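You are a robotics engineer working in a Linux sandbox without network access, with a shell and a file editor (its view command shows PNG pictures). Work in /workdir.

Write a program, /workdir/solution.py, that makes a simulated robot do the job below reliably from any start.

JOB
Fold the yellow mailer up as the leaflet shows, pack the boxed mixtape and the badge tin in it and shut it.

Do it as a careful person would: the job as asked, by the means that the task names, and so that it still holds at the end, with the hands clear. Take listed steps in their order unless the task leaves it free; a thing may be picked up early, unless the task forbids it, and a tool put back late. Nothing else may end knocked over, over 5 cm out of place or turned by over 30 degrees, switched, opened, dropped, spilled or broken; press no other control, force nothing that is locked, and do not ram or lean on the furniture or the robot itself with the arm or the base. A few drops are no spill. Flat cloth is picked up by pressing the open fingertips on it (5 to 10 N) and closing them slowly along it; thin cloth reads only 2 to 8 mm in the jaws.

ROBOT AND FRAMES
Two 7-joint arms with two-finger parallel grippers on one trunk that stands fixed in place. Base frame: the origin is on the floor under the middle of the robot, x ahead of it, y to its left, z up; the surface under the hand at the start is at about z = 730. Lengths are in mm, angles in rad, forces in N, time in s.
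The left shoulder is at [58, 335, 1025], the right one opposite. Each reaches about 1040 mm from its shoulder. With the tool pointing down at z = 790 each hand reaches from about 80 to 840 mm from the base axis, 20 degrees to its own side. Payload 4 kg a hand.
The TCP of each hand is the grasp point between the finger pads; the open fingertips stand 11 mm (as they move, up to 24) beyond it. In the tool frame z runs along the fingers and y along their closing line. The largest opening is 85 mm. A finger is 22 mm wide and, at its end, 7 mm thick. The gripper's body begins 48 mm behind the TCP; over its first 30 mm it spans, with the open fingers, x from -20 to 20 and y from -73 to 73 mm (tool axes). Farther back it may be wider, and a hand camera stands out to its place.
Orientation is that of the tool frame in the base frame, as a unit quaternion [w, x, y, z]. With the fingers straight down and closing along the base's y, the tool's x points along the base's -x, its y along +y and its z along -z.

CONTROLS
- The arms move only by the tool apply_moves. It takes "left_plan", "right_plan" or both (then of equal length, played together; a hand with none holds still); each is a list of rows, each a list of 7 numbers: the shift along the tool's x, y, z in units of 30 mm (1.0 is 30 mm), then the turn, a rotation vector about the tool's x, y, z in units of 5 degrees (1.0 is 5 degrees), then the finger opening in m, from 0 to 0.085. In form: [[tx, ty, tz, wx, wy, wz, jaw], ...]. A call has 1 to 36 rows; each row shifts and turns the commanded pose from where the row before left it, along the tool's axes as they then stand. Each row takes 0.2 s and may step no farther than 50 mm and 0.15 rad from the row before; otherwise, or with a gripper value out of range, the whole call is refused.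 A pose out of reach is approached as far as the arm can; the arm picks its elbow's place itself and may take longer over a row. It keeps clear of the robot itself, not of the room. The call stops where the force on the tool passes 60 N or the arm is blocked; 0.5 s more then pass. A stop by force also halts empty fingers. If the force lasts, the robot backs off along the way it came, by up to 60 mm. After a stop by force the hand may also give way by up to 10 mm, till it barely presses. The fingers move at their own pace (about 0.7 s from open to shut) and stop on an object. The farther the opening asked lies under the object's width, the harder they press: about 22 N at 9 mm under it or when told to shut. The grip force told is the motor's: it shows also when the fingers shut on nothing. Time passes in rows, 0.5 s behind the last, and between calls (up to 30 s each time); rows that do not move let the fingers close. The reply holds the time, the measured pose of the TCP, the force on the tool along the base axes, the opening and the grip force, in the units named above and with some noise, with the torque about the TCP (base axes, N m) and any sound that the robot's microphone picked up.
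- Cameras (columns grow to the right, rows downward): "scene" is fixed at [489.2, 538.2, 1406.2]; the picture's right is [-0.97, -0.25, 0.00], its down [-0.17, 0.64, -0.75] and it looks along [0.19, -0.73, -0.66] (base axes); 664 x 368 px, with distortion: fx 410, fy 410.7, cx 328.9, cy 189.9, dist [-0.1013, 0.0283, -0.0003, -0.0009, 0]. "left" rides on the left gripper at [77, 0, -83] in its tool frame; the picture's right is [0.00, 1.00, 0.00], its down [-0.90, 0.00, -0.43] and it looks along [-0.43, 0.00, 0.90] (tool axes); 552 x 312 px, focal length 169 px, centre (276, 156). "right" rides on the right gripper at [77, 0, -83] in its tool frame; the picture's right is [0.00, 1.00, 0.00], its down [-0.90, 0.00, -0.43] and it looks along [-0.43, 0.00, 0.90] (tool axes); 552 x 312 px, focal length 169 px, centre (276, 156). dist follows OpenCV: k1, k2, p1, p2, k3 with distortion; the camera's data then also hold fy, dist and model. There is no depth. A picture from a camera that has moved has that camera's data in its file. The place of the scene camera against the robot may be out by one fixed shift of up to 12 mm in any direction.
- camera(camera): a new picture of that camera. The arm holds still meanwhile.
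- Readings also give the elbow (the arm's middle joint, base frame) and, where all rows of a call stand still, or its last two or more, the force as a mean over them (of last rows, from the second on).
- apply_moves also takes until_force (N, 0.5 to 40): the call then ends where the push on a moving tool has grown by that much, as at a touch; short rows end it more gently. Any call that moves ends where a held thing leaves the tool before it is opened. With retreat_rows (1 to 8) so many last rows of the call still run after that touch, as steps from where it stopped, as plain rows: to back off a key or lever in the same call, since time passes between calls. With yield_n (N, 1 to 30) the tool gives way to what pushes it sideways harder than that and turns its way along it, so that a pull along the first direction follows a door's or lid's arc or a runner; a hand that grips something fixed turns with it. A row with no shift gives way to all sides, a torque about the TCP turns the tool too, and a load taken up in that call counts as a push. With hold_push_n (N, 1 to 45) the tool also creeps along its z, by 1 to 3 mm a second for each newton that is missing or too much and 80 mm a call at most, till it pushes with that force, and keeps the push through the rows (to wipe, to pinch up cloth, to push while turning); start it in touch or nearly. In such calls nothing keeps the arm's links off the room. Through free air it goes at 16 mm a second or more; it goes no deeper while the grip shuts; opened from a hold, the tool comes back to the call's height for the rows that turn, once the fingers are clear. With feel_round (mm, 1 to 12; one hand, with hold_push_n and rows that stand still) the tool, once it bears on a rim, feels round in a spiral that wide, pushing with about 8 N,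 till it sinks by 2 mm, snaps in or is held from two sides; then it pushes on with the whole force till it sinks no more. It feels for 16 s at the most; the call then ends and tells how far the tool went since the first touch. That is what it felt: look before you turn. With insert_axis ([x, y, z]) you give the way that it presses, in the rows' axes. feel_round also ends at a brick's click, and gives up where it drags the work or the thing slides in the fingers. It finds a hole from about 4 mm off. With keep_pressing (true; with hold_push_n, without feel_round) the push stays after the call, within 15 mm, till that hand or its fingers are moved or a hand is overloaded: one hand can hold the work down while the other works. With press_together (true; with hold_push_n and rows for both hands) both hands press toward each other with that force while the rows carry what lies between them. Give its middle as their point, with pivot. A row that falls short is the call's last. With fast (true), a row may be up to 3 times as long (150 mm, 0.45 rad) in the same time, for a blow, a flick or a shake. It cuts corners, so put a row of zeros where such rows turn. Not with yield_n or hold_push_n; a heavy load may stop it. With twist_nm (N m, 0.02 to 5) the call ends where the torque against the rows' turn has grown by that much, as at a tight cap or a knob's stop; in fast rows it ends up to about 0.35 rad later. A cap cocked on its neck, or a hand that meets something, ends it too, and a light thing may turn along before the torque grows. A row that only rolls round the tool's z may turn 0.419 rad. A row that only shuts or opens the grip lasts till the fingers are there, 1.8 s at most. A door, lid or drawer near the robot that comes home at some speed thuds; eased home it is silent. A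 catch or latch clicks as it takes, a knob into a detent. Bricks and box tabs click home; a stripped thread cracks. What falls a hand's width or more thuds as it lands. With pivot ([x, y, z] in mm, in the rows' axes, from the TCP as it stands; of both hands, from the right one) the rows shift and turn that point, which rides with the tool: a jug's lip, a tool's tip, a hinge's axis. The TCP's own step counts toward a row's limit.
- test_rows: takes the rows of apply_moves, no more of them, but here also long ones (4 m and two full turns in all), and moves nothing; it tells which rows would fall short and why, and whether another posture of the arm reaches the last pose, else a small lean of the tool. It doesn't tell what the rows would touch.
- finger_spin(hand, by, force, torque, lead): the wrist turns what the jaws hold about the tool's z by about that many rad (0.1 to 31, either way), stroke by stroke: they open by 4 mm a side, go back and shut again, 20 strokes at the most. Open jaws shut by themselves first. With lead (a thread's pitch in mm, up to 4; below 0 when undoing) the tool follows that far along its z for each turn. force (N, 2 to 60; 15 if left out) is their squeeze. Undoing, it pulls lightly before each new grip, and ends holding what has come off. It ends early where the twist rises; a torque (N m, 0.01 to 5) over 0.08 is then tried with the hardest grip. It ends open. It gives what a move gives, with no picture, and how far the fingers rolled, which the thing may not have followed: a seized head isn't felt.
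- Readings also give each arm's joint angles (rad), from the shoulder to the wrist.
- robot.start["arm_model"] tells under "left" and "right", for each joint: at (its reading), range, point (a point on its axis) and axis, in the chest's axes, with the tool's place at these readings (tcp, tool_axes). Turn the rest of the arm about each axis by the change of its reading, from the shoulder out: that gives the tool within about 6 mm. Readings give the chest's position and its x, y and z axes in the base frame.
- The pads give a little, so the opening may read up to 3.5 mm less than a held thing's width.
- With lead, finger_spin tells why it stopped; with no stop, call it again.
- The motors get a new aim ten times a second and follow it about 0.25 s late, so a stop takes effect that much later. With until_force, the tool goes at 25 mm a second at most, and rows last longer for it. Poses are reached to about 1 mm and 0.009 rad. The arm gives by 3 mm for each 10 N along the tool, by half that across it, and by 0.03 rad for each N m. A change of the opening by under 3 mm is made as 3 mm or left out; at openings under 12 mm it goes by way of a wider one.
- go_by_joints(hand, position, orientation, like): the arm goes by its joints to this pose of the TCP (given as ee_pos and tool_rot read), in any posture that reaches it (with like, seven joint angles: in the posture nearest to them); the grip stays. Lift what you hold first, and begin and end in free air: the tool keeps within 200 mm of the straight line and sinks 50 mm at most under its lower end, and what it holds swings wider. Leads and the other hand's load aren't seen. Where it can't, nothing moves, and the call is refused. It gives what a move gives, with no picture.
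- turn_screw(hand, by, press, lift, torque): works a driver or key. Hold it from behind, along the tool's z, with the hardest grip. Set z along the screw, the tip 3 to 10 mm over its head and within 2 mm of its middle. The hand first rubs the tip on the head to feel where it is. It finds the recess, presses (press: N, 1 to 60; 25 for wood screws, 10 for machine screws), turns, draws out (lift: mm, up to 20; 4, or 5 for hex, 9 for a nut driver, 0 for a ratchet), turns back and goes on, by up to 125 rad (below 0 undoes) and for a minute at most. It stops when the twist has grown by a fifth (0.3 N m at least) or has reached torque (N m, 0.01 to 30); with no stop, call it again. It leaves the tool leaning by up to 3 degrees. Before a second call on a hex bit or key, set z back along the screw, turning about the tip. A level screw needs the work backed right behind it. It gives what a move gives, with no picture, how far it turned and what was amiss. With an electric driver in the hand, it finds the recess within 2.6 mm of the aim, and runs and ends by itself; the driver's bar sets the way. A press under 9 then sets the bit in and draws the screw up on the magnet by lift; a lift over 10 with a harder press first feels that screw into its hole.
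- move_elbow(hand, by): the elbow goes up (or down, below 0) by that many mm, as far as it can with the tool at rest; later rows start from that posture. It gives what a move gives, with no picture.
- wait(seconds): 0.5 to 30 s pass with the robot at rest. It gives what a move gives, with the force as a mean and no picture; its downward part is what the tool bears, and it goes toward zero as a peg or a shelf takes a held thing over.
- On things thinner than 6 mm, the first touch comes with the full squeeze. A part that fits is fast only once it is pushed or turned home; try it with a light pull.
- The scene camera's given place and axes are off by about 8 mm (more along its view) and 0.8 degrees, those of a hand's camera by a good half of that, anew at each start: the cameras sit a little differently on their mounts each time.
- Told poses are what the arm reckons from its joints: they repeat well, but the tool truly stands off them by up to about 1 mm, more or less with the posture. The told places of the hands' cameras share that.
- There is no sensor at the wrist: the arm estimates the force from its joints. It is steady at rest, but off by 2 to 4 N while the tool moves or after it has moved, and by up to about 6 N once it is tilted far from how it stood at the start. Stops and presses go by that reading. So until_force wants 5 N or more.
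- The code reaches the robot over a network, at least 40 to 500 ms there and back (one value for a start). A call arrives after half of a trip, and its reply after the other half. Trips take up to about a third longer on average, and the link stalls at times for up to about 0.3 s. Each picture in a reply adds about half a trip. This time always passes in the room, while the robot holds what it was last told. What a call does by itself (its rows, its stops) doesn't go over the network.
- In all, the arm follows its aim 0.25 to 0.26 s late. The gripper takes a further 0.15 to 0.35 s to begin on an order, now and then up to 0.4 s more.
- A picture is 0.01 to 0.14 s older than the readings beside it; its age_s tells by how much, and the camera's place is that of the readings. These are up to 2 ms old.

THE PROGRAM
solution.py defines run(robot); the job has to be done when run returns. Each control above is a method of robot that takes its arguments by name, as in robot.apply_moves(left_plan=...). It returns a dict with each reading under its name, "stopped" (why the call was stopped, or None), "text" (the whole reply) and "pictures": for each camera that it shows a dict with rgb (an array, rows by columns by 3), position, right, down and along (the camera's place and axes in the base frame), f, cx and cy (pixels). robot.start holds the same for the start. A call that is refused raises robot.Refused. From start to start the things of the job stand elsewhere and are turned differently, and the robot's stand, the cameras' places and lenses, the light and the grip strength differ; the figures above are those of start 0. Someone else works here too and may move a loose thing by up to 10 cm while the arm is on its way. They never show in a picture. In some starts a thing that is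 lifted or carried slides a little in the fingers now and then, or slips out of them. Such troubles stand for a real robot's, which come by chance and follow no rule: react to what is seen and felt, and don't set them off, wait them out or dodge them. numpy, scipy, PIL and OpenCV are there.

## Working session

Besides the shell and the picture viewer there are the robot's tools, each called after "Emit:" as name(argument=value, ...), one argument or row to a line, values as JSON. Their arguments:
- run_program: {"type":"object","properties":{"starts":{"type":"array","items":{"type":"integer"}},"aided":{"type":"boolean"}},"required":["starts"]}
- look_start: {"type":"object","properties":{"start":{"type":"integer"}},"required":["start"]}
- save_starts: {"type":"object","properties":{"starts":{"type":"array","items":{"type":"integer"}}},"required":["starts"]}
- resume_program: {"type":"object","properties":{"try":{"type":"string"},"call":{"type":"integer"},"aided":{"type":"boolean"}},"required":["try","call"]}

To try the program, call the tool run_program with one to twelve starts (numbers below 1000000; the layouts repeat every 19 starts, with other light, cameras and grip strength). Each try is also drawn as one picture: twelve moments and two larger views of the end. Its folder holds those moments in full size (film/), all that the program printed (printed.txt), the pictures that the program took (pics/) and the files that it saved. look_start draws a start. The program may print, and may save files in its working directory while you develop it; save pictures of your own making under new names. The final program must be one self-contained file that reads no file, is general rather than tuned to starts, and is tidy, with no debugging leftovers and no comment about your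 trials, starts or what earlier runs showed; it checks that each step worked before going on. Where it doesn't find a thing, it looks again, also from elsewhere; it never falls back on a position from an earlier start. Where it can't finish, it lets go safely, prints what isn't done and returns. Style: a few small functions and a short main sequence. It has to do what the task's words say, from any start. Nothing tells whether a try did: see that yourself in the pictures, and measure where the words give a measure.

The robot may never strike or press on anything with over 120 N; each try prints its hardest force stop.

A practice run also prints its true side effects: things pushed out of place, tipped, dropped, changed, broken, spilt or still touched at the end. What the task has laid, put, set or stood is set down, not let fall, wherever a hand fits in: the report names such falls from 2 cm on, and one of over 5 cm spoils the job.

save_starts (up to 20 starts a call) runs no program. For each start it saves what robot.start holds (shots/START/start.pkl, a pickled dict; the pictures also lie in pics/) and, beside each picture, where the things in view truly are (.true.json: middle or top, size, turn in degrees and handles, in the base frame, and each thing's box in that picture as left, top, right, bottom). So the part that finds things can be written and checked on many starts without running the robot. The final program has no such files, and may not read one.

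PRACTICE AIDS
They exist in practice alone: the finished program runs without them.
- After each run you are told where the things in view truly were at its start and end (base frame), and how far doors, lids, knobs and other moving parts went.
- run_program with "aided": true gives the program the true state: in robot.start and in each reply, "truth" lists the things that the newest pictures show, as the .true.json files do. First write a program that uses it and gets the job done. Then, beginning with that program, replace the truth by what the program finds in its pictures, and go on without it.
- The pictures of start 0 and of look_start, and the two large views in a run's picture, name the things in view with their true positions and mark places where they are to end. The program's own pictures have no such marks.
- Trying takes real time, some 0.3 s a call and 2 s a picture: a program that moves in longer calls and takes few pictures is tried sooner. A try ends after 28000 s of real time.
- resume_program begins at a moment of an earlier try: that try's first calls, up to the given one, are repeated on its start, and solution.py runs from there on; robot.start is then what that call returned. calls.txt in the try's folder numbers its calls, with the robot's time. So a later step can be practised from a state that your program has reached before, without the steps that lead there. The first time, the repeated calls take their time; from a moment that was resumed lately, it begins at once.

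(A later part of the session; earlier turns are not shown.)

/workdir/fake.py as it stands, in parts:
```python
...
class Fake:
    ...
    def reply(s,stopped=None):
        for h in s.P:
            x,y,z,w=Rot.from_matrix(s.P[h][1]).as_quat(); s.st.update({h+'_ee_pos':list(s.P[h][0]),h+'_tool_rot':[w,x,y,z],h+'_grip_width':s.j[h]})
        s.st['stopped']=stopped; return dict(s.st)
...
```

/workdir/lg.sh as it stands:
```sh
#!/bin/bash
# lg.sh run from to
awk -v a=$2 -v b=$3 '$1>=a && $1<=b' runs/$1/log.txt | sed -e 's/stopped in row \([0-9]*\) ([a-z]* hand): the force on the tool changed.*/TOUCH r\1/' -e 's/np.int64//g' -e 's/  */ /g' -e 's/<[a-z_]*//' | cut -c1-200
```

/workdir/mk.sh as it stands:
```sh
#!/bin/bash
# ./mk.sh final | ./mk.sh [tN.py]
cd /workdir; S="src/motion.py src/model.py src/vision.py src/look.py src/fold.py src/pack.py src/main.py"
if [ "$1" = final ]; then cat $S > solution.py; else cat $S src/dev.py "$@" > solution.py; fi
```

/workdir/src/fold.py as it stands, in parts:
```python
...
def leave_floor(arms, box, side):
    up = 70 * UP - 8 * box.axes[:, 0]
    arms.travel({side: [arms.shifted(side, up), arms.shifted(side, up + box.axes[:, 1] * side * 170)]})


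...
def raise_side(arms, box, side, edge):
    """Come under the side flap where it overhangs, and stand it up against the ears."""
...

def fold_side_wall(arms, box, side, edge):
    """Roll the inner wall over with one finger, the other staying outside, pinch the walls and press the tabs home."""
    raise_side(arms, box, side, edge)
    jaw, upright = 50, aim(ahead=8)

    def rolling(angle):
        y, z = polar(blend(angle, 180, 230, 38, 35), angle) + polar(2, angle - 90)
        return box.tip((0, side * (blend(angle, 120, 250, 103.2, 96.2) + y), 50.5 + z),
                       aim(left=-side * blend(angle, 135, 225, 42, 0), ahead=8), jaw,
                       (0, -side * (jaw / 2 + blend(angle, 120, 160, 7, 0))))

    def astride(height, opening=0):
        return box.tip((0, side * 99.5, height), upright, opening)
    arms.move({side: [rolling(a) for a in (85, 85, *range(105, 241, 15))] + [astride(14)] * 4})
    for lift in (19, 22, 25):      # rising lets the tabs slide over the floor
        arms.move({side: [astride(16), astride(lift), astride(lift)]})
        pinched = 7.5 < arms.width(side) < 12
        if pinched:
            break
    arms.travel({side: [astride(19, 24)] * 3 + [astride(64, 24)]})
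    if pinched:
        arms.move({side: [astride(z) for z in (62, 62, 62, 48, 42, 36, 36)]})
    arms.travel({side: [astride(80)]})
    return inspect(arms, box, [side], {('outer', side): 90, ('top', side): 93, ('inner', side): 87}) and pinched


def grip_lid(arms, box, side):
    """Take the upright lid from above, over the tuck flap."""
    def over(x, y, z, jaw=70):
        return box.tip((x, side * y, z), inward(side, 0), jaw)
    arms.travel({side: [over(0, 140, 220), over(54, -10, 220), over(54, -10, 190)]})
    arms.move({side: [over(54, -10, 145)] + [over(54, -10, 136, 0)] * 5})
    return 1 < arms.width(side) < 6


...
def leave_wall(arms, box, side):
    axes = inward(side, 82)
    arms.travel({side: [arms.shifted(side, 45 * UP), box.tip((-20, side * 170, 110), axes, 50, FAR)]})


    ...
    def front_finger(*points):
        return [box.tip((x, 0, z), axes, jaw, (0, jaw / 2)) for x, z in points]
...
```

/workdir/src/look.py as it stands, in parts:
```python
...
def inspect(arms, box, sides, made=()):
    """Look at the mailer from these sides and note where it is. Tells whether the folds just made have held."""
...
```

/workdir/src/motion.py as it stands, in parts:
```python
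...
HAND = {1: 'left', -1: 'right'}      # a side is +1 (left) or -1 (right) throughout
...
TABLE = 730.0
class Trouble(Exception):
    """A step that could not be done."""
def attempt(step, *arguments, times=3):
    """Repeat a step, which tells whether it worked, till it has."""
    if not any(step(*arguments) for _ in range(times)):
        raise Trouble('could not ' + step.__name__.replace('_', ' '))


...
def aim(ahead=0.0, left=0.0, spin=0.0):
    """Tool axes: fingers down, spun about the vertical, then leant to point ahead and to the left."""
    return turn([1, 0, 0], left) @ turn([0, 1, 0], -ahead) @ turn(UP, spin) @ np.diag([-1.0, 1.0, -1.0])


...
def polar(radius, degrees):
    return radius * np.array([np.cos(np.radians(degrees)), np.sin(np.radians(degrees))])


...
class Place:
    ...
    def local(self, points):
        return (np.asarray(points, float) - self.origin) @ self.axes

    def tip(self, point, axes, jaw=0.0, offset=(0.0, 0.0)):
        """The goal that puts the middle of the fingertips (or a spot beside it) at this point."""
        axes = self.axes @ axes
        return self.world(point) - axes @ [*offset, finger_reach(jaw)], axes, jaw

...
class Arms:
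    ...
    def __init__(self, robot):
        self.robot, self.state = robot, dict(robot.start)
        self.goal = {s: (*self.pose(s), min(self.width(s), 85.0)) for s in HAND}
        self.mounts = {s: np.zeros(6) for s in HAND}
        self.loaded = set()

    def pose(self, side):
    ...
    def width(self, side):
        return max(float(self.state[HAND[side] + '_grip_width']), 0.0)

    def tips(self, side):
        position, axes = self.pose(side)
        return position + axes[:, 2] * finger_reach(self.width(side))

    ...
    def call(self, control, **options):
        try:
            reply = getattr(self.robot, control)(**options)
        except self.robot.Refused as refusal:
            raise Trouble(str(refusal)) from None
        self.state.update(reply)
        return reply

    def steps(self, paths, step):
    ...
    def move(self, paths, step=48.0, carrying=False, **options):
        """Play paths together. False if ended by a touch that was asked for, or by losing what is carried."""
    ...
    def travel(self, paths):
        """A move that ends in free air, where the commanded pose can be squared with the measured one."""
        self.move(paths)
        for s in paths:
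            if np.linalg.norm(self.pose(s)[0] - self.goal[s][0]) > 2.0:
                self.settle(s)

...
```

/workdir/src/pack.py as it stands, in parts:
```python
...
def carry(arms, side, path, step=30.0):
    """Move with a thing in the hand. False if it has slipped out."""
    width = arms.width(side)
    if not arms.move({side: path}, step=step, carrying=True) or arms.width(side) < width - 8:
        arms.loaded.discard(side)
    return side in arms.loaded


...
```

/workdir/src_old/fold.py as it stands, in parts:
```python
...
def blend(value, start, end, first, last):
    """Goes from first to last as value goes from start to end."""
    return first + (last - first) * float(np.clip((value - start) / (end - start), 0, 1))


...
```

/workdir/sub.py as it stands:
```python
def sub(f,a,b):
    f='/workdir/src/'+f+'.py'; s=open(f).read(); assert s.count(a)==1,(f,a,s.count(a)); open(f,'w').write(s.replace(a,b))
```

```bash
cd /workdir && ./lg.sh 048_start12 125 220; ./lg.sh 048_start18 190 220
```

```text
125 BOX inspect [554.7 0.5 -0.6] moved [-0.2 0.1 0.2] m0.999 err [-1.1 -1.6 -0.7] 
126 267s packed l z204 w0.0 F[ 2 -1 2] r z63 w50.5 F[ 1 0 35] 
127 THING packed mixtape (array([559.8, 29. , 4.4]), False, '0.99') ('true', [559.0, 30.0, 741.0], 0.0, 180)
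128 269s leave_wall l z204 w0.0 F[ 2 -1 1] r z102 w50.5 F[1 0 2] 
129 271s inspect l z205 w0.0 F[2 0 0] r z206 w0.0 F[2 0 0] 
131 BOX inspect [554.1 1.2 -0.4] moved [-0.6 0.7 0.2] m1.000 err [-1.8 -1.1 -0.4] 
132 274s hold_wall l z72 w50.5 F[2 0 0] r z206 w0.0 F[1 0 0] 
133 275s hold_wall l z63 w50.5 F[1 0 2] r z206 w0.0 F[1 0 0] TOUCH r5
134 277s hold_wall l z63 w50.5 F[-1 2 36] r z206 w0.0 F[ 1 -1 0] 
135 278s inspect l z63 w50.5 F[-1 2 36] r z204 w0.0 F[1 0 3] 
136 BOX inspect [553.4 0.9 -0. ] moved [-0.7 -0.3 0.4] m1.000 err [-2.3 -1.3 0. ] 
137 281s find l z63 w50.5 F[ 0 1 36] r z220 w85.2 F[ 3 -1 1] 
138 THING find badge tin (array([ 785. , -362.5, 0. ]), False, '0.98') ('true', [786.0, -362.0, 740.0], -23.0, 0)
139 284s approach l z63 w50.5 F[ 0 1 36] r z135 w85.2 F[2 0 2] 
140 THING approach badge tin (array([ 785.6, -362.9, 0. ]), False, '0.99') ('true', [786.0, -362.0, 740.0], -23.0, 0)
141 285s approach l z63 w50.5 F[ 0 1 36] r z74 w85.2 F[ 2 -1 1] 
142 THING approach badge tin (array([ 785.8, -363.5, 0. ]), False, '0.99') ('true', [786.0, -362.0, 740.0], -23.0, 0)
143 287s drag l z63 w50.5 F[ 0 1 36] r z37 w0.0 F[ 3 -1 2] 
144 288s drag l z63 w50.5 F[ 0 1 36] r z27 w0.0 F[2 0 4] TOUCH r5
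145 291s drag l z63 w50.5 F[ 0 1 36] r z27 w0.0 F[4 0 7] 
146 292s drag l z63 w50.5 F[ 0 1 36] r z62 w0.0 F[0 0 2] 
147 293s find l z63 w50.5 F[ 0 1 36] r z189 w0.0 F[ 3 -1 0] 
148 296s find l z63 w50.5 F[ 0 1 36] r z220 w85.2 F[1 0 1] 
149 THING find badge tin (array([ 669. , -377.3, 0. ]), False, '0.98') ('true', [670.0, -379.0, 740.0], -23.0, 0)
150 297s approach l z63 w50.5 F[ 0 1 36] r z112 w85.2 F[3 1 0] 
151 THING approach badge tin (array([ 669.3, -377.8, 0. ]), False, '0.99') ('true', [670.0, -379.0, 740.0], -23.0, 0)
152 298s approach l z63 w50.5 F[ 0 1 36] r z45 w85.2 F[3 1 2] 
153 THING approach badge tin (array([ 672.8, -325.6, 0. ]), False, '1.00') ('true', [672.0, -327.0, 740.0], -23.0, 0)
154 300s find l z63 w50.5 F[-1 1 36] r z199 w85.2 F[2 1 1] 
155 301s find l z63 w50.5 F[-1 1 36] r z219 w85.2 F[2 1 0] 
156 THING find badge tin (array([ 673.3, -292.3, 0. ]), False, '0.99') ('true', [674.0, -293.0, 740.0], -24.0, 0)
157 303s approach l z63 w50.5 F[ 1 1 36] r z111 w85.2 F[2 0 1] 
158 THING approach badge tin (array([ 673.2, -291.2, 0. ]), False, '0.99') ('true', [674.0, -293.0, 740.0], -24.0, 0)
159 304s approach l z63 w50.5 F[ 1 0 36] r z45 w85.2 F[1 0 0] 
160 THING approach badge tin (array([ 673.7, -292.2, 0. ]), False, '0.98') ('true', [674.0, -293.0, 740.0], -24.0, 0)
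161 306s close_on l z63 w50.5 F[ 1 0 36] r z21 w85.2 F[2 0 2] 
162 309s close_on l z63 w50.5 F[ 1 1 36] r z11 w49.6 F[ 2 -1 4] 
163 310s close_on l z63 w50.5 F[ 1 1 36] r z25 w49.6 F[ 2 2 -1] 
164 314s put_in l z63 w50.5 F[ 1 0 36] r z56 w49.6 F[ 3 -1 2] 
165 316s put_in l z63 w50.5 F[ 1 0 35] r z18 w49.6 F[0 0 2] 
166 317s put_in l z63 w50.5 F[ 1 0 36] r z17 w49.6 F[ 2 -1 3] 
167 320s put_in l z63 w50.5 F[ 0 0 36] r z18 w56.1 F[0 0 0] 
168 321s put_in l z63 w50.5 F[ 1 1 36] r z110 w56.4 F[1 0 3] 
169 322s inspect l z63 w50.5 F[-1 2 36] r z204 w0.0 F[1 0 0] 
170 BOX inspect [553.6 0.4 -0.1] moved [ 0.2 -0.5 -0. ] m0.938 err [-2.1 -1.5 0. ] 
171 323s packed l z63 w50.5 F[ 1 1 35] r z204 w0.0 F[1 0 1] 
172 THING packed badge tin (array([556.1, -55.2, 0. ]), False, '0.97') ('true', [558.0, -55.0, 743.0], -24.0, 0)
173 325s leave_wall l z102 w49.9 F[ 2 -1 1] r z203 w0.0 F[2 0 0] 
174 327s inspect l z206 w0.0 F[ 0 -1 0] r z203 w0.0 F[2 0 2] 
176 BOX inspect [553.8 0.7 -0.4] moved [ 0.2 0.3 -0.4] m0.972 err [-2.1 -1.3 -0.4] 
177 330s grip_lid l z206 w0.0 F[ 1 -1 0] r z190 w70.7 F[2 1 1] 
178 332s grip_lid l z206 w0.0 F[ 0 -1 -2] r z135 w2.8 F[3 0 1] 
179 334s pinch_wing l z112 w43.7 F[2 1 0] r z135 w2.8 F[3 1 0] 
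180 338s pinch_wing l z113 w8.4 F[4 1 2] r z135 w3.1 F[0 0 3] 
181 340s leave_wing l z126 w50.5 F[ 2 -1 0] r z135 w2.8 F[2 2 3] 
182 343s leave_lid l z126 w50.5 F[ 2 -1 1] r z215 w0.0 F[2 2 1] 
183 344s inspect l z206 w0.0 F[2 0 0] r z204 w0.0 F[2 0 0] 
185 BOX inspect [553.6 1.4 -0.7] moved [-0.2 0.7 -0.3] m0.943 err [-2.2 -1.2 -0.2] {'Lwing': 91}
186 347s grip_lid l z191 w70.1 F[ 2 -1 -2] r z204 w0.0 F[ 3 -1 2] 
187 349s grip_lid l z137 w3.1 F[2 0 0] r z204 w0.0 F[ 2 -1 2] 
188 352s pinch_wing l z137 w2.8 F[0 2 1] r z111 w44.0 F[3 0 2] 
189 355s pinch_wing l z137 w2.8 F[-1 0 1] r z111 w5.9 F[4 0 2] 
190 358s fold_right_wing_and_tuck l z184 w0.0 F[ 2 -1 -1] r z111 w5.9 F[3 1 2] 
191 361s fold_right_wing_and_tuck l z135 w0.0 F[ 0 -1 8] r z111 w5.9 F[1 1 3] 
192 362s fold_right_wing_and_tuck l z205 w0.0 F[1 0 0] r z111 w5.9 F[1 1 2] 
193 364s leave_wing l z206 w0.0 F[1 1 0] r z125 w49.9 F[3 0 0] 
194 366s inspect l z206 w0.0 F[ 1 -1 1] r z203 w0.0 F[1 2 1] 
196 BOX inspect [552.6 5.5 -0.1] moved [-1. 4.1 0.7] m0.963 err [-2.3 -0.7 -0.1] {'Rwing': 103, 'tuck flap': 69}
197 370s hold_wall l z206 w0.0 F[ 1 0 -1] r z72 w49.6 F[1 0 1] 
198 371s hold_wall l z206 w0.0 F[ 1 0 -1] r z63 w49.6 F[2 0 4] TOUCH r4
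199 372s hold_wall l z207 w0.0 F[ 1 0 -1] r z63 w49.6 F[ 1 2 34] 
200 373s inspect l z205 w0.0 F[ 2 -2 0] r z62 w49.6 F[ 1 1 36] 
201 BOX inspect [553.2 4.5 -0.4] moved [ 0.6 -1.1 -0.3] m0.963 err [-1.5 -1.6 -0.4] {'back': 90}
202 376s shut_lid l z147 w36.0 F[2 0 0] r z62 w49.6 F[ 1 1 36] 
203 381s shut_lid l z69 w37.2 F[-2 -1 8] r z63 w49.6 F[ 3 2 36] 
204 383s shut_lid l z65 w36.0 F[ 2 -2 0] r z63 w49.6 F[ 2 1 36] stopped in row 4 (left hand): the held thing left the tool; the commanded pose is now the measured one 
205 384s shut_lid l z44 w36.3 F[3 0 5] r z62 w49.6 F[ 3 1 36] 
206 385s shut_lid l z114 w36.0 F[ 2 -1 0] r z63 w49.6 F[ 2 1 36] 
207 386s leave_wall l z114 w36.0 F[ 1 -1 0] r z103 w49.6 F[2 0 0] 
208 388s inspect l z205 w0.0 F[ 2 0 -1] r z204 w0.0 F[ 3 -1 1] 
210 BOX inspect [552. 5. 0.2] moved [-1.2 0.6 0.5] m0.999 err [-2.7 -1.3 -0.1] {'tuck flap': 89}
211 390s stand_clear l z204 w9.9 F[2 0 0] r z204 w0.0 F[ 4 -1 2] 
212 391s stand_clear l z209 w9.9 F[ 2 -1 0] r z204 w0.0 F[ 4 -1 2] 
213 393s stand_clear l z259 w85.2 F[ 1 -1 1] r z204 w0.0 F[ 4 -1 2] 
214 394s stand_clear l z259 w85.2 F[ 1 -1 1] r z204 w9.9 F[ 4 -1 2] 
215 396s stand_clear l z259 w85.2 F[ 1 -1 1] r z210 w9.9 F[ 2 -1 0] 
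216 397s stand_clear l z259 w85.2 F[ 1 -1 1] r z260 w85.2 F[0 1 1] 
190 378s fold_right_wing_and_tuck l z184 w0.0 F[-1 1 -2] r z112 w6.0 F[1 0 4] 
191 381s fold_right_wing_and_tuck l z134 w0.0 F[-4 0 5] r z112 w6.0 F[2 1 4] 
192 383s fold_right_wing_and_tuck l z205 w0.0 F[-1 -1 -2] r z112 w6.0 F[-1 0 3] 
193 385s leave_wing l z205 w0.0 F[-2 -1 -2] r z124 w49.9 F[ 1 -1 -1] 
194 387s inspect l z205 w0.0 F[-4 0 -2] r z205 w0.0 F[ 1 -1 1] 
196 BOX inspect [557.5 6.5 0.6] moved [-0.5 5.8 0.9] m0.963 err [-0.6 -0.2 0. ] {'Rwing': 103, 'tuck flap': 71}
197 390s hold_wall l z205 w0.0 F[-2 1 -3] r z72 w50.4 F[ 1 -3 1] 
198 392s hold_wall l z205 w0.0 F[-2 0 -3] r z63 w50.4 F[ 2 -2 2] TOUCH r5
199 394s hold_wall l z206 w0.0 F[-2 0 -3] r z62 w50.4 F[-1 -2 36] 
200 395s inspect l z206 w0.0 F[-1 1 -1] r z62 w50.4 F[ 0 -2 36] 
201 BOX inspect [557.6 7. 0.7] moved [0.2 0.6 0.1] m0.969 err [-0.6 0.5 0.2] {'back': 90}
202 398s shut_lid l z147 w35.9 F[ 0 -2 -2] r z62 w50.4 F[ 0 -2 36] 
203 403s shut_lid l z69 w38.5 F[-6 0 6] r z62 w49.9 F[ 0 -2 36] 
204 405s shut_lid l z65 w35.9 F[-2 0 -1] r z62 w49.9 F[ 0 -1 36] stopped in row 4 (left hand): the held thing left the tool; the commanded pose is now the measured one 
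205 407s shut_lid l z62 w41.1 F[ 2 5 25] r z62 w50.4 F[ 0 -2 36] 
206 408s shut_lid l z113 w36.4 F[ 0 -2 -2] r z62 w50.4 F[ 0 -2 36] 
207 410s leave_wall l z114 w36.4 F[-1 -2 -2] r z102 w49.9 F[ 2 -2 0] 
208 413s inspect l z205 w0.0 F[-1 1 -1] r z206 w0.0 F[0 0 1] 
210 BOX inspect [556.5 6.1 0.9] moved [-1.2 -1. 0.2] m0.994 err [-1.4 -0.7 -0.2] {'tuck flap': 101}
211 415s stand_clear l z205 w9.9 F[-1 1 -1] r z206 w0.0 F[0 0 1] 
212 416s stand_clear l z210 w9.9 F[-1 -1 -2] r z206 w0.0 F[0 0 1] 
213 418s stand_clear l z259 w84.8 F[-1 0 0] r z206 w0.0 F[ 0 -2 0] 
214 420s stand_clear l z259 w84.8 F[-1 0 0] r z205 w9.9 F[ 0 -2 1] 
215 421s stand_clear l z259 w84.8 F[0 0 0] r z211 w9.9 F[-1 0 0] 
216 422s stand_clear l z259 w84.8 F[-1 -1 -2] r z261 w85.3 F[-2 0 0] 
```

```bash
cd /workdir && cp -r src src_048 && python - <<'E'
from sub import sub
sub('motion',"""        self.loaded = set()
""","""        self.loaded, self.clicks = set(), 0
""")
sub('motion',"""        self.state.update(reply)
""","""        self.state.update(reply)
        self.clicks += str(reply.get('heard')).count('click')
""")
s=open('src/fold.py').read()
a=s.index('def fold_side_wall'); b=s.index('def grip_lid')
s=s[:a]+'''def astride(box, side, height, jaw=0.0):
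    """The goal with a finger on either face of a side wall."""
    return box.tip((0, side * 99.5, height), aim(ahead=8), jaw)


def roll_wall(arms, box, side):
    """Roll the inner wall over with one finger, the other staying outside, and pinch the two walls."""
    jaw = 50

    def rolling(angle):
        y, z = polar(blend(angle, 180, 230, 38, 35), angle) + polar(2, angle - 90)
        return box.tip((0, side * (blend(angle, 120, 250, 103.2, 96.2) + y), 50.5 + z),
                       aim(left=-side * blend(angle, 135, 225, 42, 0), ahead=8), jaw,
                       (0, -side * (jaw / 2 + blend(angle, 120, 160, 7, 0))))
    arms.move({side: [rolling(a) for a in (85, 85, *range(105, 241, 15))] + [astride(box, side, 14)] * 4})
    for height in (19, 22, 25):      # rising lets jammed tabs slide over the floor
        if arms.width(side) > 12:
            arms.move({side: [astride(box, side, height)] * 3})


def latch_wall(arms, box, side):
    """Push the pinched walls down so that the tabs find their slots, then press on the top till they click."""
    def path(*heights, jaw=0.0):
        return {side: [astride(box, side, height, jaw) for height in heights]}
    clicks = arms.clicks
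    if not arms.move(path(24, jaw=20), step=6, until_force=15):
        raise Trouble('the side wall has sprung open')
    arms.move(path(24, 24, 24, 24, 19, 14, 11, 11))
    pinched = 7.5 < arms.width(side) < 12
    arms.travel(path(11, 11, 11, 64, jaw=24))
    if pinched:
        arms.move(path(62, 62, 62, 48, 42, 36, 36))
        arms.travel(path(62))
    return arms.clicks >= clicks + 2


def fold_side_wall(arms, box, side, edge):
    raise_side(arms, box, side, edge)
    roll_wall(arms, box, side)
    attempt(latch_wall, arms, box, side)
    arms.travel({side: [astride(box, side, 80)]})
    return inspect(arms, box, [side], {('outer', side): 90, ('top', side): 93, ('inner', side): 87})


'''+s[b:]
open('src/fold.py','w').write(s)
E
grep -n "berth" src/*.py
```

```text
src/model.py:78:    name, colour, side, size, berth = 'mixtape', 'pink', 1, (69.0, 109.0, 17.0), 24
src/model.py:91:    name, colour, side, size, berth = 'badge tin', 'blue', -1, (50.0, 50.0, 21.0), -56
src/pack.py:118:        return *box.tip((4 + x + ahead, thing.berth + side * out, 22 + z), aim(ahead=9, spin=90 * side), width)[:2], 0
```

```bash
cd /workdir && python - <<'E'
from sub import sub
sub('fold',"""    clicks = arms.clicks
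    if not""","""    if not""")
sub('fold',"""        arms.travel(path(62))
    return arms.clicks >= clicks + 2
""","""        arms.travel(path(62) )
        arms.move(path(62, 62, jaw=24))
""".replace("62) )","62))"))
sub('fold',"""    raise_side(arms, box, side, edge)
    roll_wall(arms, box, side)
    attempt(latch_wall, arms, box, side)
    arms.travel({side: [astride(box, side, 80)]})
    return inspect(arms, box, [side], {('outer', side): 90, ('top', side): 93, ('inner', side): 87})
""","""    arms.clicks = 0
    raise_side(arms, box, side, edge)
    roll_wall(arms, box, side)
    for _ in range(3):
        latch_wall(arms, box, side)
        if arms.clicks >= 2:
            break
    arms.travel({side: [astride(box, side, 80)]})
    return inspect(arms, box, [side], double_wall(side))
""")
sub('fold',"""def astride(box""","""def double_wall(side):
    return {('outer', side): 90, ('top', side): 93, ('inner', side): 87}


def astride(box""")
sub('fold',"""    leave_floor(arms, box, -1)
    inspect(arms, box, HAND)
""","""    leave_floor(arms, box, -1)
    if not inspect(arms, box, HAND, double_wall(1) | double_wall(-1)):
        raise Trouble('a side wall has sprung open')
""")
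sub('fold',"""    arms.travel({1: front_finger((-66, 110))})
    leave_wall(arms, box, -1)
    return inspect(arms, box, HAND, {'lid': 90, 'tuck': 90})
""","""    down = arms.tips(1)[2] < TABLE + 49
    arms.travel({1: front_finger((-66, 110))})
    leave_wall(arms, box, -1)
    return inspect(arms, box, HAND, {'lid': 90, 'tuck': 90}) and down
""")
sub('model',"'pink', 1, (69.0, 109.0, 17.0), 24","'pink', 1, (69.0, 109.0, 17.0), (28, 28)")
sub('model',"'blue', -1, (50.0, 50.0, 21.0), -56","'blue', -1, (50.0, 50.0, 21.0), (-60, -52)")
sub('pack',"""    side, width = thing.side, thing.size[0]

    def holding(rise, out=0.0, ahead=0.0):
        x, z = polar(rise, 99)
        return *box.tip((4 + x + ahead, thing.berth + side * out, 22 + z), aim(ahead=9, spin=90 * side), width)[:2], 0
    ahead = min(box.local(thing.origin)[0], 150)
    if carry(arms, side, [holding(5, 260, ahead), holding(5, 260), holding(55, 190), holding(55, 8), holding(35, 8)]):
        if arms.move({side: [holding(-4, 8)]}, step=5, carrying=True, until_force=8):
            arms.move({side: [holding(-4)]}, step=5, carrying=True)
""","""    side, width, (lowered, left) = thing.side, thing.size[0], thing.berth

    def holding(rise, y=lowered, ahead=0.0):
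        x, z = polar(rise, 99)
        return *box.tip((4 + x + ahead, y, 22 + z), aim(ahead=9, spin=90 * side), width)[:2], 0
    ahead = min(box.local(thing.origin)[0], 150)
    if carry(arms, side, [holding(5, 300 * side, ahead), holding(5, 300 * side), holding(55, 230 * side), holding(55), holding(35)]):
        if arms.move({side: [holding(-4)]}, step=5, carrying=True, until_force=8):
            arms.move({side: [holding(-4, left)]}, step=5, carrying=True)
""")
E
python --version; ./mk.sh; python -c "import solution"
```

```text
Python 3.13.15
```

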